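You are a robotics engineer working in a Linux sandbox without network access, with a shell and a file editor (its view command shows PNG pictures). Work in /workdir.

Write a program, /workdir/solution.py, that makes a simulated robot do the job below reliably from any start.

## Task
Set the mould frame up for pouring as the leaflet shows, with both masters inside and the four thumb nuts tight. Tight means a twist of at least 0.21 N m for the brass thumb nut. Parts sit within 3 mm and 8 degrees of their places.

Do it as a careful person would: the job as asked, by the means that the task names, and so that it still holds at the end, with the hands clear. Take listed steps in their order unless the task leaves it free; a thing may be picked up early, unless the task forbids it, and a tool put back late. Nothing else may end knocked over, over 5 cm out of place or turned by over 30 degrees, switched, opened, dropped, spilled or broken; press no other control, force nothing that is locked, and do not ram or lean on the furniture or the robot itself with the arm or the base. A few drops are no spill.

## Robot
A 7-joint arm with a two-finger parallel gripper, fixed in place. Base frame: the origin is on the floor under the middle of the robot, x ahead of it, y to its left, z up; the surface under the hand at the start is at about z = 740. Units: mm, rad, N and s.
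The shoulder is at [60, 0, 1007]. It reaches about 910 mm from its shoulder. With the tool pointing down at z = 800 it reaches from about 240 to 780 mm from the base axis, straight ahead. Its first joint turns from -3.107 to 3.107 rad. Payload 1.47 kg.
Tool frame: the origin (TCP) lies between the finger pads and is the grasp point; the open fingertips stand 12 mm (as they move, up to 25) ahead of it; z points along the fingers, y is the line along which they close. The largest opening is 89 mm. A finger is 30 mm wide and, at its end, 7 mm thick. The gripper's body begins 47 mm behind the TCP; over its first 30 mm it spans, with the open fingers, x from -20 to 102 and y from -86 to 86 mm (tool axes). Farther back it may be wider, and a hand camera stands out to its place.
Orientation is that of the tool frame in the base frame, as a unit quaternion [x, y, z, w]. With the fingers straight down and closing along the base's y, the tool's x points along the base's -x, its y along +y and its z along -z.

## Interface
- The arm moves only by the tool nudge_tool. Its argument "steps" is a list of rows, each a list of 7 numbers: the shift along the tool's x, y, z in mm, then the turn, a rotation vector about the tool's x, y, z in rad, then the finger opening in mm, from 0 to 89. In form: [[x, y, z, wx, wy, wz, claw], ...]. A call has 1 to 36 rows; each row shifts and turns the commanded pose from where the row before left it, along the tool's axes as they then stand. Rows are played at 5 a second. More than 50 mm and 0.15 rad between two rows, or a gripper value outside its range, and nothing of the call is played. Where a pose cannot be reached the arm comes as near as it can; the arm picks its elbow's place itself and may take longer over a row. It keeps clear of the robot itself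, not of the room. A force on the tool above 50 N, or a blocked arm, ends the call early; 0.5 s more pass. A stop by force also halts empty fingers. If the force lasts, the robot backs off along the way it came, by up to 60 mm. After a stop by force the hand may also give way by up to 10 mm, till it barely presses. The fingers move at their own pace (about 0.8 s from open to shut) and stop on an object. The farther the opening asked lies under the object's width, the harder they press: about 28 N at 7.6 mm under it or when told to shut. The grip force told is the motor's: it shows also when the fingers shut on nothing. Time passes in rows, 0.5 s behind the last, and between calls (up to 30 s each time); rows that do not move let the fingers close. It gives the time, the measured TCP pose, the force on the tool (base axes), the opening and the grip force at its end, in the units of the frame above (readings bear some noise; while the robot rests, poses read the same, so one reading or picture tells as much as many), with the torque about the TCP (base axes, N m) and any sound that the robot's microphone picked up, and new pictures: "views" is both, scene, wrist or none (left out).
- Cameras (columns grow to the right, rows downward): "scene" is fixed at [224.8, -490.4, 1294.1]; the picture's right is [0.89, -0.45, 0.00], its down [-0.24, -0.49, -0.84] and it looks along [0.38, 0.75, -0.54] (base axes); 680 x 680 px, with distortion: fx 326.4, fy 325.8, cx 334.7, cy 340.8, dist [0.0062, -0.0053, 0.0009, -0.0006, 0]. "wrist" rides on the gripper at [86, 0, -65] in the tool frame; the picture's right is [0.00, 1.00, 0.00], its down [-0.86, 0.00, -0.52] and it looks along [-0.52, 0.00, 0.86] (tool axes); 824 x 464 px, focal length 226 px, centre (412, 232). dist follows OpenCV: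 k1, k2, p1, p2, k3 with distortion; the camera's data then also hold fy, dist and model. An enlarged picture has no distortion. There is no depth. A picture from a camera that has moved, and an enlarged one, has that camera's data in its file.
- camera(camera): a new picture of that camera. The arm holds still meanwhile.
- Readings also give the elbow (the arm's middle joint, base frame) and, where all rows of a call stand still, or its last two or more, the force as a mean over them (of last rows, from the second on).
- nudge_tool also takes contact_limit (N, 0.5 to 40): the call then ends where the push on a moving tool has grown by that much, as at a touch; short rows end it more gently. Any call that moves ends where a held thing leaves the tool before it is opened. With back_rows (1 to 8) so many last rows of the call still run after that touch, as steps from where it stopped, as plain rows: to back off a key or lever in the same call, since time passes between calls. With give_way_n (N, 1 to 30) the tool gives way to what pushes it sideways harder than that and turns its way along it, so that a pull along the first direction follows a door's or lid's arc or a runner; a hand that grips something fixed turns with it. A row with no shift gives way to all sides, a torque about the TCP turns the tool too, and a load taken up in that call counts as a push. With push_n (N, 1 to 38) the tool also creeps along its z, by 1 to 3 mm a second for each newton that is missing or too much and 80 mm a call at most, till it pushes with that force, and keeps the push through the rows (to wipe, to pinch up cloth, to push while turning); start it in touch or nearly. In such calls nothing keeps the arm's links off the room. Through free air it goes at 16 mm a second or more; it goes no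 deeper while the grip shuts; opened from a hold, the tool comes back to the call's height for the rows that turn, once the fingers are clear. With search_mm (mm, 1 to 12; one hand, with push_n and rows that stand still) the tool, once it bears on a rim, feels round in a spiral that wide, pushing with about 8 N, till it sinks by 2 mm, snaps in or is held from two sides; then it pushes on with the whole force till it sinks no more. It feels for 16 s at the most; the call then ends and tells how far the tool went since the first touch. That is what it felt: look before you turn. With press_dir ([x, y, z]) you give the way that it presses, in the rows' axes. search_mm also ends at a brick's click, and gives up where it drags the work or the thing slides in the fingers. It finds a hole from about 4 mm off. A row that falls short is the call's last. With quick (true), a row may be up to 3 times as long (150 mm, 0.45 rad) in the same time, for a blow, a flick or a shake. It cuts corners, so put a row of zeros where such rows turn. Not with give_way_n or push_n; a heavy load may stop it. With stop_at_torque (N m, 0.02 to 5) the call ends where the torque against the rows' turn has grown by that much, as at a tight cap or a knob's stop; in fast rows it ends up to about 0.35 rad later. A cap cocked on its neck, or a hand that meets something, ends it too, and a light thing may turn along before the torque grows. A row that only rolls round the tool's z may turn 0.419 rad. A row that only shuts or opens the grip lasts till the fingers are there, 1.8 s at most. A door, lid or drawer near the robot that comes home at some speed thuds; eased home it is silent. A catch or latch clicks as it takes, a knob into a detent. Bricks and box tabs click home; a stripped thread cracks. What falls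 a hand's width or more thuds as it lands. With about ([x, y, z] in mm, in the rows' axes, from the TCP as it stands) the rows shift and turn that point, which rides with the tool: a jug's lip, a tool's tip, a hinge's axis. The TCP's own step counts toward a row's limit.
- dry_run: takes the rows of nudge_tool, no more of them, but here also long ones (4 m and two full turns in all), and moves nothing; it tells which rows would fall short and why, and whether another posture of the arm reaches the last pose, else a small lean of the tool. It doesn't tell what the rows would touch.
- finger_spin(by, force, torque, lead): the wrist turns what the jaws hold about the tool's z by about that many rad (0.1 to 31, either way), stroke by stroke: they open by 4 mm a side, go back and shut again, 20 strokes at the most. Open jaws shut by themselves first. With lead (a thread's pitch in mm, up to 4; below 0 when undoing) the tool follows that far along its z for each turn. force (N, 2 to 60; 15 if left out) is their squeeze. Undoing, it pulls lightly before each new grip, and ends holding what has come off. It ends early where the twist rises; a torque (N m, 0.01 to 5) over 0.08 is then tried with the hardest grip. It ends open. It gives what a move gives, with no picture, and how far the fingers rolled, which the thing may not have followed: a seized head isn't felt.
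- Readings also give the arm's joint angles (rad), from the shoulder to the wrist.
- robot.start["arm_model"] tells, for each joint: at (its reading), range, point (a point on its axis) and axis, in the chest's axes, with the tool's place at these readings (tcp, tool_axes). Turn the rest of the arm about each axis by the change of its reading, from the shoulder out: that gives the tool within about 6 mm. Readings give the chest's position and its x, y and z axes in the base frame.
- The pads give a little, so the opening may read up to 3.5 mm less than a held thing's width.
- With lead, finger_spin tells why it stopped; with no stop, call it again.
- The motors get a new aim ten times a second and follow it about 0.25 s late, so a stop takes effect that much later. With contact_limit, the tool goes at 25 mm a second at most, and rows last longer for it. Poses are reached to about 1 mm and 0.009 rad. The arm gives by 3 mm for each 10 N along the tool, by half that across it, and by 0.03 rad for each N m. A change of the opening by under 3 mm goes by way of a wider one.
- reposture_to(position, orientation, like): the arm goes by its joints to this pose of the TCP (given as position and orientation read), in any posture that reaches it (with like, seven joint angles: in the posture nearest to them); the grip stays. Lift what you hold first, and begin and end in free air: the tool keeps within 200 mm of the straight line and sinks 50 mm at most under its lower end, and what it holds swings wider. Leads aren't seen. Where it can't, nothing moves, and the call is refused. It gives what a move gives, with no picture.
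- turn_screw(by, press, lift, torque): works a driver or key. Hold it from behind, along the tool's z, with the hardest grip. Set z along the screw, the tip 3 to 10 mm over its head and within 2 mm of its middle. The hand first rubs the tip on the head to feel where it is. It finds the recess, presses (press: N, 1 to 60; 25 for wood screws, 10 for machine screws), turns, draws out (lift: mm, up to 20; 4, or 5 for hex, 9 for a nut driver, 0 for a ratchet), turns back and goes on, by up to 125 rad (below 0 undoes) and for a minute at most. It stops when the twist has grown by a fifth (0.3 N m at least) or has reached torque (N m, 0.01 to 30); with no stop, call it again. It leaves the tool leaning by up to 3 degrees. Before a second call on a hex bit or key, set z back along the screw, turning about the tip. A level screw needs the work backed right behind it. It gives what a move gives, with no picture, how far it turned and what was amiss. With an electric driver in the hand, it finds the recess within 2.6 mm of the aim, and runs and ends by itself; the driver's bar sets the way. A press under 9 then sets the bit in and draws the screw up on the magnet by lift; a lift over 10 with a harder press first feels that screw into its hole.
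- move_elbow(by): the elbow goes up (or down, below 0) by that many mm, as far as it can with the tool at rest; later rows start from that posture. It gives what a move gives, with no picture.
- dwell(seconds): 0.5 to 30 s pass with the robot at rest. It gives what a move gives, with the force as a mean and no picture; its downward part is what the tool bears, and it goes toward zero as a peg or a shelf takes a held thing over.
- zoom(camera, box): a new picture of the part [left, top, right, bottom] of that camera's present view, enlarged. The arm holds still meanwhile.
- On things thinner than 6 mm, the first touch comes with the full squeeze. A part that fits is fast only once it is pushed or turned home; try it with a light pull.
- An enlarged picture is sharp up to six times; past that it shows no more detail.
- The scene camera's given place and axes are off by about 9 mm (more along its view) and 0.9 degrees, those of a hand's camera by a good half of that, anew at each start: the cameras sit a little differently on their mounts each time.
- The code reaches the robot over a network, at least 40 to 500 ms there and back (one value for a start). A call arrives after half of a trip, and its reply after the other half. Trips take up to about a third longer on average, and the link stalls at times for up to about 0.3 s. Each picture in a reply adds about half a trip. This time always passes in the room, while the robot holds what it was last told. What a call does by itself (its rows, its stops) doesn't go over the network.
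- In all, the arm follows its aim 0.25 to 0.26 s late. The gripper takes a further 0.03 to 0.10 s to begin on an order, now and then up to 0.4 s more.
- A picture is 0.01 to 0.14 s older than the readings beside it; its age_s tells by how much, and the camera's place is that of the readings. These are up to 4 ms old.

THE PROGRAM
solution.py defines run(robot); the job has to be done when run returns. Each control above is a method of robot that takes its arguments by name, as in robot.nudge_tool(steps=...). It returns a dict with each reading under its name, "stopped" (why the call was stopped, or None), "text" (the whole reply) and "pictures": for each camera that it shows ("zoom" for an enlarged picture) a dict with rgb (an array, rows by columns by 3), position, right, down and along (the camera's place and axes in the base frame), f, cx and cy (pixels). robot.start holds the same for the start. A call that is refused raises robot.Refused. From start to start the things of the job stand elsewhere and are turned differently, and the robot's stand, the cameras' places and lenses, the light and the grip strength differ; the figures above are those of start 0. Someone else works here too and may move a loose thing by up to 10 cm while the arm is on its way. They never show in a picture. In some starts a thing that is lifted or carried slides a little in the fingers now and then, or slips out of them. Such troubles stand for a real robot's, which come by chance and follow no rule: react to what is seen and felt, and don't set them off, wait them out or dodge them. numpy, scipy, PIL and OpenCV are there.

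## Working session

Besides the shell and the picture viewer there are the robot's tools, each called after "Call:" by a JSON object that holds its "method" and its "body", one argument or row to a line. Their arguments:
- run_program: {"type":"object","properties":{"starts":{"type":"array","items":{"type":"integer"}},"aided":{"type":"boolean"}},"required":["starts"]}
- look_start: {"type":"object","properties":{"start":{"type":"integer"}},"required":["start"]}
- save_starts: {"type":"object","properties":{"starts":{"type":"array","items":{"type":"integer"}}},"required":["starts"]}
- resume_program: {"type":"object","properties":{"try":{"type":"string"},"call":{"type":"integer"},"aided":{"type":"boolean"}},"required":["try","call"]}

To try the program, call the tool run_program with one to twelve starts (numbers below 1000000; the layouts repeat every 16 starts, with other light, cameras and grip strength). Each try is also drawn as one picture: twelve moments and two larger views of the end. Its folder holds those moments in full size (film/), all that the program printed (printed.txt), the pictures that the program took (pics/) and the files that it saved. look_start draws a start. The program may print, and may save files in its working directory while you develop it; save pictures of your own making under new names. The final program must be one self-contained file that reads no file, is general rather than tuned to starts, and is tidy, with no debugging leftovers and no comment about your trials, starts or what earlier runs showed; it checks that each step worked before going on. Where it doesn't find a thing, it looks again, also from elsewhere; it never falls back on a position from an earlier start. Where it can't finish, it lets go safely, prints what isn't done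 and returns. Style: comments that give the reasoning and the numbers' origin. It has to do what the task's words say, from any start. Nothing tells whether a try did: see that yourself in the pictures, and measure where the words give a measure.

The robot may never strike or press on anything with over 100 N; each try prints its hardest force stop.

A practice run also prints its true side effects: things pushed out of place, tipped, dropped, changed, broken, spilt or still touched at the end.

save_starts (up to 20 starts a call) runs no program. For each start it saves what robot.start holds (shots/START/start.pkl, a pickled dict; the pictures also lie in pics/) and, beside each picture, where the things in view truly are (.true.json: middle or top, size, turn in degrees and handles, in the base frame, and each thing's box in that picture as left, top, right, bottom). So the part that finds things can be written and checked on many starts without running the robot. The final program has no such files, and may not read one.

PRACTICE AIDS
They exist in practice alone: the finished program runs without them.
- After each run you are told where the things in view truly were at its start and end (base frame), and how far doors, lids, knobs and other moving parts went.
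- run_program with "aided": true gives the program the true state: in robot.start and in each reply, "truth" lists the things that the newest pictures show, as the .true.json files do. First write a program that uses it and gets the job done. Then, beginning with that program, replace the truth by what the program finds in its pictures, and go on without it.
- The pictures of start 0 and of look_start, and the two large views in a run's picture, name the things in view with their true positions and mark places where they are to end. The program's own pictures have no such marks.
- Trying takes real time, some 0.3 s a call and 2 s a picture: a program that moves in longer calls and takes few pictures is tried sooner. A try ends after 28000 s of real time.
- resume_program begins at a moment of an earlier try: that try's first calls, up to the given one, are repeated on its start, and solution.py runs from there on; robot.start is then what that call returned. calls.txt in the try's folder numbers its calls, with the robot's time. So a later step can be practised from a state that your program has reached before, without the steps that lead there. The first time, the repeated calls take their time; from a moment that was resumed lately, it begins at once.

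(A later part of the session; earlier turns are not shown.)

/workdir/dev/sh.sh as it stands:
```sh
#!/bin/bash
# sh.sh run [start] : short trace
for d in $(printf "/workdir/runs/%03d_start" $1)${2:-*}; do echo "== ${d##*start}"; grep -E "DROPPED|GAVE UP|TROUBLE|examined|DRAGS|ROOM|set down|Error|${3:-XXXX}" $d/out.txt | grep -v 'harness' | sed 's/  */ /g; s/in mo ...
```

Call:
{"method": "run_program", "body": {
  "starts": [0,3,5,6,8,10,11,13],
  "aided": true
}}

```text
start 0: the program ran to its end; ended at 1449 s after 943 calls; force stops 0; side effects: none; picture: runs/041_start0/film.png
truly, at the start (base frame, mm): mould frame base middle [435.0, 274.0, 788.0], turned -53.0 degrees; toadstool master middle [262.0, 209.0, 762.0], turned -45.0 degrees; acorn master middle [318.0, 188.0, 762.0], turned 17.0 degrees; blue register key middle [219.0, 302.0, 751.0], turned -161.0 degrees; blue register key middle [789.0, 85.0, 751.0], turned 173.0 degrees; blue register key middle [384.0, 116.0, 751.0], turned -151.0 degrees; blue register key middle [675.0, 112.0, 751.0], turned -26.0 degrees; slotted corner post middle [299.0, 251.0, 770.0], turned 47.0 degrees; slotted corner post middle [180.0, 354.0, 770.0], turned 156.0 degrees; slotted corner post middle [234.0, 508.0, 770.0], turned 26.0 degrees; slotted corner post middle [364.0, 160.0, 770.0], turned 47.0 degrees; short acrylic wall middle [516.0, 116.0, 778.0], turned -49.0 degrees; short acrylic wall middle [543.0, 140.0, 778.0], turned -49.0 degrees; long acrylic wall middle [571.0, 165.0, 778.0], turned -49.0 degrees; long acrylic wall middle [599.0, 189.0, 778.0], turned -49.0 degrees; teal top plate middle [300.0, 409.0, 758.0], turned -45.0 degrees
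truly, at the end (base frame, mm): mould frame base middle [435.0, 274.0, 788.0], turned -53.0 degrees; toadstool master middle [422.0, 292.0, 779.0], turned -138.0 degrees; acorn master middle [450.0, 255.0, 779.0], turned 83.0 degrees; blue register key middle [388.0, 288.0, 768.0], turned 116.0 degrees; blue register key middle [484.0, 260.0, 768.0], turned 115.0 degrees; blue register key middle [436.0, 324.0, 768.0], turned -165.0 degrees; blue register key middle [436.0, 224.0, 768.0], turned 95.0 degrees; slotted corner post middle [437.0, 357.0, 787.0], turned 128.0 degrees; slotted corner post middle [434.0, 192.0, 787.0], turned 129.0 degrees; slotted corner post middle [515.0, 253.0, 787.0], turned -145.0 degrees; slotted corner post middle [357.0, 296.0, 787.0], turned 35.0 degrees; short acrylic wall middle [398.0, 326.0, 787.0], turned 37.0 degrees; short acrylic wall middle [484.0, 195.0, 757.0], turned 128.0 degrees; long acrylic wall middle [580.0, 161.0, 777.0], turned -47.0 degrees; long acrylic wall middle [605.0, 184.0, 778.0], turned -47.0 degrees; teal top plate middle [300.0, 409.0, 758.0], turned -45.0 degrees
Stopped: the hand can't get at the short wall.
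 5 troubles

start 3: the program ran to its end; ended at 1315 s after 949 calls; force stops 0; side effects: none; picture: runs/041_start3/film.png
truly, at the start (base frame, mm): mould frame base middle [302.0, 344.0, 788.0], turned -50.0 degrees; toadstool master middle [102.0, 416.0, 762.0], turned -153.0 degrees; acorn master middle [156.0, 307.0, 762.0], turned 102.0 degrees; blue register key middle [344.0, 124.0, 751.0], turned 124.0 degrees; blue register key middle [395.0, 138.0, 751.0], turned -138.0 degrees; blue register key middle [531.0, 91.0, 751.0], turned -154.0 degrees; blue register key middle [592.0, 235.0, 751.0], turned -22.0 degrees; slotted corner post middle [161.0, 381.0, 770.0], turned -19.0 degrees; slotted corner post middle [87.0, 620.0, 770.0], turned 138.0 degrees; slotted corner post middle [36.0, 484.0, 770.0], turned -26.0 degrees; slotted corner post middle [246.0, 245.0, 770.0], turned -143.0 degrees; short acrylic wall middle [427.0, 196.0, 778.0], turned -45.0 degrees; short acrylic wall middle [453.0, 222.0, 778.0], turned -45.0 degrees; long acrylic wall middle [479.0, 248.0, 778.0], turned -45.0 degrees; long acrylic wall middle [505.0, 275.0, 778.0], turned -45.0 degrees; teal top plate middle [168.0, 528.0, 758.0], turned -35.0 degrees
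truly, at the end (base frame, mm): mould frame base middle [302.0, 344.0, 788.0], turned -50.0 degrees; toadstool master middle [288.0, 361.0, 779.0], turned 66.0 degrees; acorn master middle [317.0, 327.0, 779.0], turned 72.0 degrees; blue register key middle [254.0, 356.0, 768.0], turned 122.0 degrees; blue register key middle [300.0, 394.0, 768.0], turned 102.0 degrees; blue register key middle [304.0, 295.0, 768.0], turned -114.0 degrees; blue register key middle [350.0, 334.0, 768.0], turned 138.0 degrees; slotted corner post middle [298.0, 427.0, 787.0], turned -138.0 degrees; slotted corner post middle [382.0, 327.0, 787.0], turned 37.0 degrees; slotted corner post middle [305.0, 263.0, 787.0], turned -50.0 degrees; slotted corner post middle [221.0, 362.0, 787.0], turned -139.0 degrees; short acrylic wall middle [260.0, 395.0, 787.0], turned 40.0 degrees; short acrylic wall middle [343.0, 295.0, 787.0], turned 40.0 degrees; long acrylic wall middle [264.0, 313.0, 787.0], turned 130.0 degrees; long acrylic wall middle [340.0, 378.0, 787.0], turned -50.0 degrees; teal top plate middle [168.0, 528.0, 758.0], turned -35.0 degrees
Stopped: harness ends.
 5 troubles

start 5: the program ran to its end; ended at 2387 s after 1220 calls; force stops 0; side effects: none; picture: runs/041_start5/film.png
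truly, at the start (base frame, mm): mould frame base middle [426.0, 426.0, 788.0], turned -46.0 degrees; toadstool master middle [90.0, 543.0, 762.0], turned -155.0 degrees; acorn master middle [359.0, 276.0, 762.0], turned 129.0 degrees; blue register key middle [260.0, 467.0, 751.0], turned -40.0 degrees; blue register key middle [438.0, 251.0, 751.0], turned 125.0 degrees; blue register key middle [340.0, 376.0, 751.0], turned 137.0 degrees; blue register key middle [693.0, 182.0, 751.0], turned 107.0 degrees; slotted corner post middle [324.0, 784.0, 770.0], turned 26.0 degrees; slotted corner post middle [190.0, 472.0, 770.0], turned 5.0 degrees; slotted corner post middle [139.0, 633.0, 770.0], turned -178.0 degrees; slotted corner post middle [277.0, 353.0, 770.0], turned -120.0 degrees; short acrylic wall middle [498.0, 267.0, 778.0], turned -45.0 degrees; short acrylic wall middle [524.0, 293.0, 778.0], turned -45.0 degrees; long acrylic wall middle [550.0, 319.0, 778.0], turned -45.0 degrees; long acrylic wall middle [576.0, 345.0, 778.0], turned -45.0 degrees; teal top plate middle [271.0, 599.0, 758.0], turned -47.0 degrees
truly, at the end (base frame, mm): mould frame base middle [426.0, 425.0, 788.0], turned -46.0 degrees; toadstool master middle [411.0, 441.0, 779.0], turned 100.0 degrees; acorn master middle [443.0, 407.0, 779.0], turned 104.0 degrees; blue register key middle [433.0, 376.0, 768.0], turned -6.0 degrees; blue register key middle [378.0, 433.0, 768.0], turned 99.0 degrees; blue register key middle [420.0, 475.0, 768.0], turned 20.0 degrees; blue register key middle [475.0, 418.0, 768.0], turned -129.0 degrees; slotted corner post middle [507.0, 414.0, 787.0], turned 45.0 degrees; slotted corner post middle [417.0, 508.0, 787.0], turned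 44.0 degrees; slotted corner post middle [436.0, 344.0, 787.0], turned -135.0 degrees; slotted corner post middle [345.0, 438.0, 787.0], turned -46.0 degrees; short acrylic wall middle [380.0, 473.0, 787.0], turned -136.0 degrees; short acrylic wall middle [590.0, 364.0, 754.0], turned 138.0 degrees; long acrylic wall middle [555.0, 301.0, 778.0], turned -44.0 degrees; long acrylic wall middle [589.0, 314.0, 778.0], turned -45.0 degrees; teal top plate middle [261.0, 585.0, 758.0], turned -53.0 degrees
Stopped: the hand can't get at the short wall.
 5 troubles

start 6: the program ran to its end; ended at 1590 s after 886 calls; force stops 0; side effects: frame wall is still touched; picture: runs/041_start6/film.png
truly, at the start (base frame, mm): mould frame base middle [461.0, -35.0, 788.0], turned -87.0 degrees; toadstool master middle [306.0, -57.0, 762.0], turned -122.0 degrees; acorn master middle [312.0, 3.0, 762.0], turned 173.0 degrees; blue register key middle [369.0, -157.0, 751.0], turned -160.0 degrees; blue register key middle [366.0, -370.0, 751.0], turned 110.0 degrees; blue register key middle [328.0, -145.0, 751.0], turned -127.0 degrees; blue register key middle [509.0, -371.0, 751.0], turned 59.0 degrees; slotted corner post middle [376.0, 292.0, 770.0], turned 89.0 degrees; slotted corner post middle [316.0, 202.0, 770.0], turned -113.0 degrees; slotted corner post middle [316.0, 315.0, 770.0], turned -150.0 degrees; slotted corner post middle [286.0, 258.0, 770.0], turned -54.0 degrees; short acrylic wall middle [399.0, -254.0, 778.0], turned -77.0 degrees; short acrylic wall middle [435.0, -245.0, 778.0], turned -77.0 degrees; long acrylic wall middle [471.0, -237.0, 778.0], turned -77.0 degrees; long acrylic wall middle [507.0, -228.0,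 778.0], turned -77.0 degrees; teal top plate middle [419.0, 164.0, 758.0], turned -85.0 degrees
truly, at the end (base frame, mm): mould frame base middle [461.0, -35.0, 788.0], turned -87.0 degrees; toadstool master middle [459.0, -14.0, 779.0], turned 171.0 degrees; acorn master middle [463.0, -58.0, 779.0], turned 105.0 degrees; blue register key middle [488.0, 6.0, 768.0], turned -177.0 degrees; blue register key middle [434.0, -77.0, 768.0], turned 179.0 degrees; blue register key middle [429.0, 3.0, 768.0], turned -133.0 degrees; blue register key middle [494.0, -73.0, 768.0], turned 168.0 degrees; slotted corner post middle [514.0, -97.0, 787.0], turned -88.0 degrees; slotted corner post middle [407.0, 27.0, 787.0], turned -86.0 degrees; slotted corner post middle [414.0, -102.0, 787.0], turned -177.0 degrees; slotted corner post middle [507.0, 33.0, 787.0], turned 2.0 degrees; short acrylic wall middle [458.0, 31.0, 787.0], turned 3.0 degrees; short acrylic wall middle [464.0, -100.0, 787.0], turned 3.0 degrees; long acrylic wall middle [399.0, -255.0, 790.0], turned -77.0 degrees; long acrylic wall middle [515.0, -227.0, 777.0], turned -76.0 degrees; teal top plate middle [419.0, 164.0, 758.0], turned -85.0 degrees
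Stopped: the long wall finds no way into its place.
 Stopped: the long wall finds no way into its place.
 7 troubles

start 8: the program ran to its end; ended at 771 s after 475 calls; force stops 0; side effects: none; picture: runs/041_start8/film.png
truly, at the start (base frame, mm): mould frame base middle [403.0, 357.0, 788.0], turned -37.0 degrees; toadstool master middle [381.0, 171.0, 762.0], turned -94.0 degrees; acorn master middle [552.0, 43.0, 762.0], turned 2.0 degrees; blue register key middle [564.0, 137.0, 751.0], turned -43.0 degrees; blue register key middle [429.0, 204.0, 751.0], turned 102.0 degrees; blue register key middle [660.0, 288.0, 751.0], turned 54.0 degrees; blue register key middle [591.0, 117.0, 751.0], turned -7.0 degrees; slotted corner post middle [187.0, 388.0, 770.0], turned -28.0 degrees; slotted corner post middle [77.0, 502.0, 770.0], turned 71.0 degrees; slotted corner post middle [135.0, 559.0, 770.0], turned -170.0 degrees; slotted corner post middle [144.0, 455.0, 770.0], turned -100.0 degrees; short acrylic wall middle [504.0, 193.0, 778.0], turned -48.0 degrees; short acrylic wall middle [531.0, 218.0, 778.0], turned -48.0 degrees; long acrylic wall middle [559.0, 243.0, 778.0], turned -48.0 degrees; long acrylic wall middle [586.0, 268.0, 778.0], turned -48.0 degrees; teal top plate middle [268.0, 516.0, 758.0], turned -51.0 degrees
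truly, at the end (base frame, mm): mould frame base middle [403.0, 357.0, 788.0], turned -37.0 degrees; toadstool master middle [385.0, 370.0, 779.0], turned -1.0 degrees; acorn master middle [423.0, 343.0, 779.0], turned 56.0 degrees; blue register key middle [389.0, 405.0, 768.0], turned -49.0 degrees; blue register key middle [353.0, 357.0, 768.0], turned 105.0 degrees; blue register key middle [452.0, 357.0, 768.0], turned -102.0 degrees; blue register key middle [417.0, 309.0, 768.0], turned 106.0 degrees; slotted corner post middle [321.0, 355.0, 787.0], turned -38.0 degrees; slotted corner post middle [425.0, 278.0, 787.0], turned 53.0 degrees; slotted corner post middle [485.0, 358.0, 787.0], turned 50.0 degrees; slotted corner post middle [382.0, 436.0, 787.0], turned -126.0 degrees; short acrylic wall middle [352.0, 396.0, 787.0], turned 53.0 degrees; short acrylic wall middle [503.0, 202.0, 770.0], turned -48.0 degrees; long acrylic wall middle [562.0, 247.0, 777.0], turned -48.0 degrees; long acrylic wall middle [587.0, 269.0, 778.0], turned -48.0 degrees; teal top plate middle [268.0, 516.0, 758.0], turned -51.0 degrees
Stopped: the short wall has left the fingers.
 4 troubles

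start 10: the program ran to its end; ended at 1013 s after 718 calls; force stops 0; side effects: none; picture: runs/041_start10/film.png
truly, at the start (base frame, mm): mould frame base middle [367.0, 357.0, 788.0], turned -44.0 degrees; toadstool master middle [117.0, 352.0, 762.0], turned -117.0 degrees; acorn master middle [279.0, 265.0, 762.0], turned 124.0 degrees; blue register key middle [532.0, 95.0, 751.0], turned -116.0 degrees; blue register key middle [685.0, 291.0, 751.0], turned 134.0 degrees; blue register key middle [688.0, 175.0, 751.0], turned 168.0 degrees; blue register key middle [685.0, 118.0, 751.0], turned -17.0 degrees; slotted corner post middle [202.0, 273.0, 770.0], turned -154.0 degrees; slotted corner post middle [188.0, 625.0, 770.0], turned -59.0 degrees; slotted corner post middle [342.0, 186.0, 770.0], turned -55.0 degrees; slotted corner post middle [119.0, 431.0, 770.0], turned -168.0 degrees; short acrylic wall middle [456.0, 169.0, 778.0], turned -39.0 degrees; short acrylic wall middle [480.0, 198.0, 778.0], turned -39.0 degrees; long acrylic wall middle [503.0, 227.0, 778.0], turned -39.0 degrees; long acrylic wall middle [526.0, 255.0, 778.0], turned -39.0 degrees; teal top plate middle [215.0, 491.0, 758.0], turned -50.0 degrees
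truly, at the end (base frame, mm): mould frame base middle [367.0, 358.0, 788.0], turned -44.0 degrees; toadstool master middle [352.0, 374.0, 779.0], turned 100.0 degrees; acorn master middle [385.0, 341.0, 779.0], turned 120.0 degrees; blue register key middle [318.0, 365.0, 768.0], turned -90.0 degrees; blue register key middle [417.0, 351.0, 768.0], turned -30.0 degrees; blue register key middle [375.0, 309.0, 768.0], turned -135.0 degrees; blue register key middle [360.0, 406.0, 768.0], turned -111.0 degrees; slotted corner post middle [285.0, 367.0, 787.0], turned -133.0 degrees; slotted corner post middle [449.0, 348.0, 787.0], turned 134.0 degrees; slotted corner post middle [356.0, 439.0, 787.0], turned 48.0 degrees; slotted corner post middle [379.0, 276.0, 787.0], turned 137.0 degrees; short acrylic wall middle [321.0, 403.0, 787.0], turned 46.0 degrees; short acrylic wall middle [414.0, 312.0, 787.0], turned -134.0 degrees; long acrylic wall middle [332.0, 322.0, 787.0], turned 136.0 degrees; long acrylic wall middle [403.0, 393.0, 787.0], turned 136.0 degrees; teal top plate middle [215.0, 491.0, 758.0], turned -50.0 degrees
Stopped: harness ends.
 4 troubles

start 11: the program ran to its end; ended at 734 s after 578 calls; force stops 0; side effects: none; picture: runs/041_start11/film.png
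truly, at the start (base frame, mm): mould frame base middle [443.0, 262.0, 788.0], turned -45.0 degrees; toadstool master middle [202.0, 294.0, 762.0], turned 41.0 degrees; acorn master middle [264.0, 230.0, 762.0], turned -125.0 degrees; blue register key middle [302.0, 267.0, 751.0], turned -128.0 degrees; blue register key middle [718.0, 70.0, 751.0], turned 157.0 degrees; blue register key middle [324.0, 146.0, 751.0], turned -36.0 degrees; blue register key middle [494.0, -25.0, 751.0], turned -24.0 degrees; slotted corner post middle [156.0, 325.0, 770.0], turned 147.0 degrees; slotted corner post middle [178.0, 444.0, 770.0], turned -116.0 degrees; slotted corner post middle [177.0, 382.0, 770.0], turned 121.0 degrees; slotted corner post middle [409.0, 104.0, 770.0], turned 18.0 degrees; short acrylic wall middle [513.0, 36.0, 778.0], turned -54.0 degrees; short acrylic wall middle [543.0, 58.0, 778.0], turned -54.0 degrees; long acrylic wall middle [573.0, 80.0, 778.0], turned -54.0 degrees; long acrylic wall middle [603.0, 101.0, 778.0], turned -54.0 degrees; teal top plate middle [305.0, 410.0, 758.0], turned -42.0 degrees
truly, at the end (base frame, mm): mould frame base middle [443.0, 262.0, 788.0], turned -45.0 degrees; toadstool master middle [426.0, 277.0, 779.0], turned 16.0 degrees; acorn master middle [460.0, 244.0, 779.0], turned -130.0 degrees; blue register key middle [436.0, 311.0, 768.0], turned 137.0 degrees; blue register key middle [492.0, 255.0, 768.0], turned -67.0 degrees; blue register key middle [393.0, 269.0, 768.0], turned -62.0 degrees; blue register key middle [450.0, 213.0, 768.0], turned 11.0 degrees; slotted corner post middle [362.0, 272.0, 787.0], turned 134.0 degrees; slotted corner post middle [524.0, 250.0, 787.0], turned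 45.0 degrees; slotted corner post middle [454.0, 180.0, 787.0], turned 134.0 degrees; slotted corner post middle [432.0, 343.0, 787.0], turned -44.0 degrees; short acrylic wall middle [397.0, 307.0, 787.0], turned -135.0 degrees; short acrylic wall middle [489.0, 215.0, 787.0], turned 45.0 degrees; long acrylic wall middle [408.0, 226.0, 787.0], turned -45.0 degrees; long acrylic wall middle [478.0, 297.0, 787.0], turned -45.0 degrees; teal top plate middle [305.0, 410.0, 758.0], turned -42.0 degrees
Stopped: harness ends.
 2 troubles

start 13: the program ran to its end; ended at 934 s after 573 calls; force stops 0; side effects: none; picture: runs/041_start13/film.png
truly, at the start (base frame, mm): mould frame base middle [438.0, -82.0, 788.0], turned -90.0 degrees; toadstool master middle [343.0, 155.0, 762.0], turned 66.0 degrees; acorn master middle [334.0, 72.0, 762.0], turned -161.0 degrees; blue register key middle [326.0, -72.0, 751.0], turned 168.0 degrees; blue register key middle [298.0, -6.0, 751.0], turned 18.0 degrees; blue register key middle [333.0, -111.0, 751.0], turned -73.0 degrees; blue register key middle [660.0, -381.0, 751.0], turned -48.0 degrees; slotted corner post middle [385.0, 265.0, 770.0], turned -86.0 degrees; slotted corner post middle [335.0, 24.0, 770.0], turned -179.0 degrees; slotted corner post middle [339.0, 209.0, 770.0], turned 108.0 degrees; slotted corner post middle [336.0, -161.0, 770.0], turned 169.0 degrees; short acrylic wall middle [400.0, -318.0, 778.0], turned -75.0 degrees; short acrylic wall middle [436.0, -308.0, 778.0], turned -75.0 degrees; long acrylic wall middle [471.0, -299.0, 778.0], turned -75.0 degrees; long acrylic wall middle [507.0, -290.0, 778.0], turned -75.0 degrees; teal top plate middle [458.0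, 149.0, 758.0], turned -90.0 degrees
truly, at the end (base frame, mm): mould frame base middle [438.0, -82.0, 788.0], turned -90.0 degrees; toadstool master middle [438.0, -61.0, 779.0], turned -94.0 degrees; acorn master middle [438.0, -105.0, 779.0], turned 109.0 degrees; blue register key middle [409.0, -42.0, 768.0], turned -21.0 degrees; blue register key middle [468.0, -121.0, 768.0], turned 174.0 degrees; slotted corner post middle [489.0, -146.0, 787.0], turned 180.0 degrees; slotted corner post middle [387.0, -17.0, 787.0], turned -178.0 degrees; slotted corner post middle [389.0, -148.0, 787.0], turned 90.0 degrees; slotted corner post middle [488.0, -17.0, 787.0], turned -179.0 degrees; short acrylic wall middle [371.0, -324.0, 755.0], turned -80.0 degrees; short acrylic wall middle [435.0, -307.0, 792.0], turned -120.0 degrees; long acrylic wall middle [472.0, -299.0, 778.0], turned -75.0 degrees; long acrylic wall middle [507.0, -290.0, 778.0], turned -75.0 degrees; teal top plate middle [458.0, 149.0, 758.0], turned -90.0 degrees; orange pouring cone middle [669.0, 177.0, 765.0], turned -48.0 degrees; brass thumb nut middle [431.0, -445.0, 747.0], turned 71.0 degrees
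Stopped: the short wall is not where it was.
 4 troubles
```

```bash
cd /workdir/dev; ./sh.sh 41
```

```text
== 0
 193 set down 0 [634.3 84.1 751.1] [ 0.9 -0.4 0.1] 12 True [-0.4 0.7 0.6 1.7 -0.2 0.8 -1.5]
 392 DROPPED short wall from [515. 117. 820.] mf [174. -32. 80.]
 438 examined short wall [515.5 116.5 778. ] 180 0.81 0.81 0.76
 477 DROPPED short wall from [498. 193. 890.] mf [103. 1. 150.]
 525 examined short wall [484.2 207.9 761.1] 92 0.87 0.87 0.92
 532 DRAGS short wall True [ 0. -5. 0.] 0 [ 0.4 -4.6 -2.7] 0 False
 545 examined short wall [484.8 207.4 760.7] 87 0.83 0.83 0.88
 553 DRAGS short wall True [-39. -58. 0.] -42 [-37.1 -55.4 -18.6] 0 False
 566 examined short wall [481.1 202.9 762.4] 90 0.93 0.93 0.95
 573 DRAGS short wall True [-1. -5. 0.] 0 [-2. -6.3 -5.2] 0 False
 587 examined short wall [479.4 199.7 759.8] 91 0.87 0.87 0.91
 596 DRAGS short wall True [ -73. -126. 0.] 0 [ -71.3 -126.1 -28.7] 0 False
 610 examined short wall [466.8 161.5 791.4] 93 0.11 0.11 0.83
 622 examined short wall [480.9 198.6 758.8] 90 0.91 0.91 0.84
 629 DRAGS short wall True [4. 4. 0.] 0 [ 3.2 2.6 -1.3] 0 False
 642 examined short wall [485.3 200.1 758.4] 90 0.89 0.89 0.89
 649 DRAGS short wall True [-2. -4. 0.] 0 [-2.5 -4. -1.7] 0 False
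 663 examined short wall [485. 197.8 758. ] 90 0.9 0.9 0.86
 663 TROUBLE the hand can't get at the short wall | 1.7
 687 DRAGS short wall True [-5. 1. 0.] 0 [-3.1 1.1 -0.9] 0 False
 702 examined short wall [483.7 196.7 757.8] 90 0.87 0.87 0.86
 709 DRAGS short wall True [4. 2. 0.] 0 [ 3.4 2. -1.1] 0 False
 722 examined short wall [487.9 198.7 757.6] 91 0.87 0.87 0.87
 729 DRAGS short wall True [-2. -4. 0.] 0 [-2.4 -2.8 -1.5] 0 False
 744 examined short wall [485.6 195.8 757.5] 91 0.9 0.9 0.89
 751 DRAGS short wall True [-4. 2. 0.] 0 [-2. 2. -1.] 0 False
 765 examined short wall [485.2 196. 757.4] 91 0.91 0.91 0.86
 772 DRAGS short wall True [5. 1. 0.] 0 [ 5.5 1.6 -1.5] 0 False
 785 examined short wall [487.9 196.6 757. ] 91 0.89 0.89 0.83
 792 DRAGS short wall True [-2. -4. 0.] 0 [-1.5 -2.7 -0.8] 0 False
 805 examined short wall [486.2 194.8 756.9] 91 0.9 0.9 0.88
 805 TROUBLE the hand can't get at the short wall | 1.7
 829 DRAGS short wall True [-4. 2. 0.] 0 [-3.3 2.3 -0.2] 0 False
 842 examined short wall [485.6 195.1 757.2] 91 0.89 0.89 0.86
 849 DRAGS short wall True [5. 0. 0.] 0 [ 4.5 -0.7 -1.9] 0 False
 862 examined short wall [486.6 195.2 757.1] 90 0.9 0.9 0.91
 869 DRAGS short wall True [0. 5. 0.] 0 [-0.7 3.6 -1.1] 0 False
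 882 examined short wall [486.4 196. 757. ] 91 0.87 0.87 0.93
 889 DRAGS short wall True [-4. 2. 0.] 0 [-2.3 2.3 -0.2] 0 False
 902 examined short wall [484.8 195. 757.2] 91 0.86 0.86 0.89
 909 DRAGS short wall True [5. 0. 0.] 0 [ 4.4 0.1 -1.6] 0 False
 922 examined short wall [487.1 195.6 757. ] 90 0.9 0.9 0.93
 929 DRAGS short wall True [-4. 2. 0.] 0 [-2.4 1.9 -0.4] 0 False
 942 examined short wall [484.3 195.2 757.2] 89 0.88 0.88 0.89
 942 TROUBLE the hand can't get at the short wall | 2.4
 942 GAVE UP short wall the hand can't get at the short wall
== 10
 161 set down 0 [548.3 84.4 751.3] [-0.9 -0.2 0.3] 12 True [ 0.1 0.6 0.1 1.8 -0.1 1. 0.1]
 243 TROUBLE the arm fell short of a pose | 46.7
 273 examined toadstool master [143. 398.4 763. ] 0 0.68 0.68 0.93
 410 DROPPED short wall from [321. 403. 861.] mf [-65. 0. 121.]
 418 TROUBLE the arm was stopped on its way: stopped in row 2: the held thing left the tool; the commanded pos
 449 DROPPED short wall from [456. 240. 891.] mf [146. -23. 150.]
 498 examined short wall [368.5 218.5 742.5] 90 0.87 0.87 0.98
 516 set down 90 [549.2 84.9 742.4] [-0.1 0. -0.2] 36 True [ 0.4 0.6 -0.6 1.9 1. 1.2 -2.5]
 543 set down 90 [457.6 169.8 792.6] [ 0.7 -0.8 0.6] 28 False [ 1.1 0.6 -0.7 1.8 0.2 1.3 -0.6]
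 568 set down 0 [456.5 170.7 777.8] [-0. 0.6 0.3] 28 False [ 0.9 0.5 -0.8 2.1 0.7 1.2 0.4]
 609 DROPPED long wall from [499. 236. 890.] mf [180. 5. 150.]
 658 examined long wall [506.2 230.9 777.8] 173 0.64 0.64 0.94
 706 DROPPED long wall from [401. 393. 876.] mf [ 0. 49. 136.]
== 11
 338 DROPPED short wall from [495. 80. 891.] mf [165. -92. 150.]
 387 examined short wall [511.9 84.2 776.2] 22 0.7 0.7 0.73
 411 set down 0 [513.5 34.5 778.2] [ 0.9 -0.8 0.8] 0 False [ 0.5 0.3 -0.5 2.2 0.2 0.7 0.8]
 450 DROPPED short wall from [548. 61. 822.] mf [216. -68. 81.]
 498 examined short wall [549.8 62.4 777.7] 180 0.73 0.73 0.72
 566 DROPPED long wall from [479. 297. 876.] mf [ 0. 50. 135.]
== 13
 344 DROPPED short wall from [ 400. -318. 867.] mf [236. -40. 127.]
 370 TROUBLE the arm fell short of a pose | 88.7
 419 examined short wall [ 370.8 -323.8 754.7] 113 0.9 0.9 1.0
 434 DROPPED short wall from [438. -16. 875.] mf [-65. 0. 134.]
 438 TROUBLE the short wall does not sit in its place | 10.7
 484 examined short wall [469.2 30.7 753.3] 80 0.86 0.86 0.87
 494 DRAGS short wall True [-140. 38. 0.] -59 [-140.2 39.1 -18.2] 0 False
 508 examined short wall [358.3 39.9 742.7] 90 0.81 0.81 0.96
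 527 set down 90 [ 520. -427.3 742.6] [ 0.4 -0.9 0. ] 0 True [-0.7 0.7 -0.1 1.6 0.1 0.8 -1.3]
 549 set down 90 [ 434.6 -306.7 792.8] [-1.4 1.5 0.7] 28 False [-0.7 0.1 -0.1 2.4 0.9 0.6 1.3]
 572 examined short wall [ 395.4 -317.5 792.7] 90 0.13 0.13 0.75
 572 TROUBLE the short wall is not where it was | 19.2
 572 GAVE UP short wall the short wall is not where it was
== 3
 374 DROPPED short wall from [453. 221. 890.] mf [192. 37. 150.]
 420 examined short wall [445.5 228.8 778.1] 0 0.75 0.75 0.85
 462 DROPPED long wall from [341. 289. 891.] mf [ 68. -5. 151.]
 507 examined long wall [358.7 259.1 785.7] 77 0.71 0.71 0.96
 536 set down 90 [452.7 220.8 807.2] [ 0. -0.1 0.2] 36 False [ 0.5 0.7 0.1 1.6 -0.2 1.5 -0.1]
 559 set down 0 [426.5 193.8 778.5] [-0.8 -1.7 1. ] 28 False [ 0.8 0.3 -0.5 2.2 0.7 1.1 0.6]
 602 DROPPED long wall from [505. 274. 868.] mf [185. 110. 127.]
 667 DROPPED long wall from [414. 330. 890.] mf [ 83. 76. 150.]
 708 examined long wall [440.3 320.1 751.3] 107 0.86 0.86 0.65
 715 DRAGS long wall True [-13. -8. 0.] 0 [-11. -7.7 1.2] 0 False
 728 examined long wall [429.3 312.4 751.5] 109 0.87 0.87 0.93
 736 DRAGS long wall True [-81. -81. 0.] -7 [-81.4 -80. -14. ] 0 False
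 749 examined long wall [372.4 244.3 742.9] 90 0.83 0.83 0.93
 755 DRAGS long wall False [-85. -85. 0.] 0 [-83.2 -84.6 0.8] 0 False
 768 examined long wall [296.9 168.1 742.6] 90 0.86 0.86 1.0
 781 DROPPED long wall from [584. 134. 864.] mf [342. 81. 123.]
 835 examined long wall [529.6 123.9 742.5] 90 0.85 0.85 1.0
 869 set down 90 [428.4 195.1 807.4] [0.2 1.3 0.2] 36 False [ 0.4 0.5 0.2 1.7 -0.2 1.6 -0.1]
 890 examined long wall [427.7 195.3 806.9] 90 0.84 0.84 0.85
 913 set down 0 [428. 193.8 778.4] [-0.8 -0.8 0.9] 28 False [ 1. 0.4 -0.7 2.2 0.7 1.1 0.5]
== 5
 345 set down 0 [598.5 205.1 770.3] [0.3 0.2 0.3] 45 True [-0.4 0.8 0.6 1.6 0.4 1. -2.1]
 386 DROPPED short wall from [382. 473. 890.] mf [-65. 0. 150.]
 433 examined short wall [399.1 490.4 804.5] 93 0.93 0.93 0.96
 456 examined short wall [399.1 490.5 803.8] 93 0.94 0.94 0.96
 480 set down 90 [499.7 268.1 791.9] [ 1.1 0.8 -0.1] 21 False [ 0.6 0.2 -0. 2.4 0.4 0.2 -0.6]
 502 set down 0 [499.9 268.4 778. ] [ 0.7 -0.2 0.4] 27 False [ 0.7 0.5 -0.4 1.8 0.7 1.1 0.7]
 546 DROPPED short wall from [476. 372. 890.] mf [ 74. -2. 150.]
 592 examined short wall [525.8 399.3 768.6] 163 0.85 0.85 0.77
 598 DRAGS short wall False [ 110. -110. 0.] 0 [ 109.1 -108.4 -0.1] 17 False
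 611 examined short wall [587.8 366.7 779.2] 0 0.11 0.11 0.52
 623 examined short wall [569.4 382.9 761.4] 45 0.92 0.92 0.57
 632 DRAGS short wall True [121. -70. 0.] 0 [118. -68.8 -34. ] 0 False
 645 examined short wall [605.8 364. 783.5] 145 0.13 0.14 0.69
 657 examined short wall [572.1 388.3 755.1] 116 0.92 0.94 0.39
 666 DRAGS short wall True [117. -68. 0.] 0 [116.2 -66.7 -24.3] 0 False
 679 examined short wall [621. 351. 789.7] 85 0.16 0.16 0.86
 691 examined short wall [576.4 386. 754.1] 66 0.92 0.96 0.39
 699 DRAGS short wall True [113. -65. 0.] 0 [110.4 -64.3 -22.3] 0 False
 712 examined short wall [610.2 358.6 782.8] 137 0.07 0.12 0.61
 725 examined short wall [580.6 382.4 754. ] 114 0.84 0.84 0.45
 733 DRAGS short wall True [108. -63. 0.] 0 [107. -61.8 -23.7] 0 False
 746 examined short wall [610.7 358.3 789.8] 90 0.09 0.09 0.6
 759 examined short wall [582.9 380.5 754. ] 113 0.91 0.91 0.55
 768 DRAGS short wall True [108. -63. 0.] 0 [105.9 -64. -23. ] 0 False
 781 examined short wall [611.2 363.5 782.5] 113 0.19 0.28 0.68
 793 examined short wall [586.1 376.2 753.5] 113 0.89 0.89 0.58
 793 TROUBLE the hand can't get at the short wall | 2.3
 819 DRAGS short wall True [111. -30. 0.] 0 [109.1 -30.1 -25.8] 0 False
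 832 examined short wall [619.1 363.2 782.7] 80 0.13 0.13 0.54
 844 examined short wall [587.2 376.4 753.8] 112 0.95 0.95 0.57
 852 DRAGS short wall True [111. -30. 0.] 0 [110.5 -28.9 -25.8] 0 False
 865 examined short wall [623.3 357.7 781.8] 80 0.14 0.15 0.53
 877 examined short wall [587.1 376. 753.7] 112 0.94 0.94 0.58
 885 DRAGS short wall True [111. -30. 0.] 0 [110.5 -27.2 -24.9] 0 False
 898 examined short wall [615.3 366.4 781.4] 90 0.05 0.05 0.44
 910 examined short wall [588.9 369.9 754.1] 114 0.89 0.89 0.51
 918 DRAGS short wall True [106. -28. 0.] 0 [105.7 -28.7 -23.4] 0 False
 931 examined short wall [617.8 356. 783.4] 121 0.13 0.21 0.71
 944 examined short wall [588.7 369.6 754. ] 114 0.91 0.91 0.51
 952 DRAGS short wall True [106. -28. 0.] 0 [107. -28. -23.7] 0 False
 965 examined short wall [618.4 354.1 781.1] 118 0.07 0.15 0.73
 978 examined short wall [589.6 365.9 754.6] 115 0.91 0.91 0.47
 986 DRAGS short wall True [106. -28. 0.] 0 [107.7 -27.7 -24.7] 0 False
 999 examined short wall [619. 353.2 782.2] 118 0.09 0.16 0.74
1012 examined short wall [589.7 365.3 754.6] 115 0.93 0.93 0.48
1012 TROUBLE the hand can't get at the short wall | 2.0
1038 DRAGS short wall True [101. -27. 0.] 0 [102.1 -26.6 -25. ] 0 False
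1051 examined short wall [620.8 352.3 784.7] 96 0.11 0.11 0.8
1063 examined short wall [589.6 365. 754.2] 115 0.92 0.92 0.46
1071 DRAGS short wall True [101. -27. 0.] 0 [102.2 -27.3 -24.3] 0 False
1084 examined short wall [616.6 354.3 785.5] 108 0.23 0.23 0.78
1097 examined short wall [589.8 365. 754.2] 115 0.93 0.93 0.5
1105 DRAGS short wall True [101. -27. 0.] 0 [101.2 -26.5 -24.4] 0 False
1118 examined short wall [615. 354.5 782.7] 109 0.17 0.2 0.74
1131 examined short wall [589.7 364.6 754.1] 114 0.93 0.93 0.5
1139 DRAGS short wall True [101. -27. 0.] 0 [102.4 -26.6 -23.9] 0 False
1152 examined short wall [613. 355.6 779.6] 108 0.13 0.23 0.74
1164 examined short wall [589.6 364.3 754. ] 114 0.92 0.92 0.5
1172 DRAGS short wall True [101. -27. 0.] 0 [102.6 -26.6 -23.9] 0 False
1185 examined short wall [620.3 352. 786.1] 98 0.14 0.14 0.8
1198 examined short wall [589.5 364.3 754.1] 114 0.92 0.92 0.52
1206 DRAGS short wall True [101. -27. 0.] 0 [ 56.8 -19.4 -7.9] 0 True
1219 examined short wall [589.4 363.8 753.9] 114 0.85 0.85 0.6
1219 TROUBLE the hand can't get at the short wall | 1.0
1219 GAVE UP short wall the hand can't get at the short wall
== 6
 377 TROUBLE the corner post does not sit in its place | 22.2
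 403 DROPPED short wall from [ 400. -253. 891.] mf [214. -73. 150.]
 450 examined short wall [ 399. -254.6 778.2] 0 0.85 0.85 0.73
 491 DROPPED short wall from [ 435. -246. 844.] mf [209. -37. 103.]
 540 examined short wall [ 434.6 -246.7 778. ] 0 0.84 0.84 0.72
 586 DROPPED long wall from [ 435. -118. 891.] mf [ 81. -30. 151.]
 634 examined long wall [ 462. -215.3 769.9] 48 0.74 0.74 0.97
 657 examined long wall [ 461.9 -215.4 769.7] 132 0.78 0.78 1.0
 680 set down 90 [ 357.3 -396.1 742.8] [ 0.6 -1.4 0.2] 22 True [-0.3 0.7 -0.7 1.9 0.4 1.2 -0.3]
 744 TROUBLE the long wall finds no way into its place | 59.1
 756 set down 90 [ 432.3 -244.5 807.2] [-0.1 1.2 0.2] 27 False [-0.6 0.4 0.2 1.8 -0.3 1.3 -0.5]
 810 TROUBLE the long wall finds no way into its place | 4.7
 850 TROUBLE the long wall finds no way into its place | 4.7
 850 GAVE UP long wall the long wall finds no way into its place
== 8
 329 DROPPED short wall from [351. 396. 877.] mf [-65. -0. 136.]
 352 DROPPED short wall from [455. 318. 877.] mf [ 65. 1. 136.]
 383 TROUBLE the short wall finds no way into its place | 4.7
 421 TROUBLE the short wall finds no way into its place | 5.3
 459 TROUBLE the short wall finds no way into its place | 5.3
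 473 set down 0 [504.4 192.6 793.9] [-0.2 -0.7 16.4] 1 True [ 0.4 0.3 0. 2.2 -0. 0.7 1.3]
 473 TROUBLE the short wall has left the fingers | stopped in row 3: the held thing left th 0.0
 473 GAVE UP short wall the short wall has left the fingers
```

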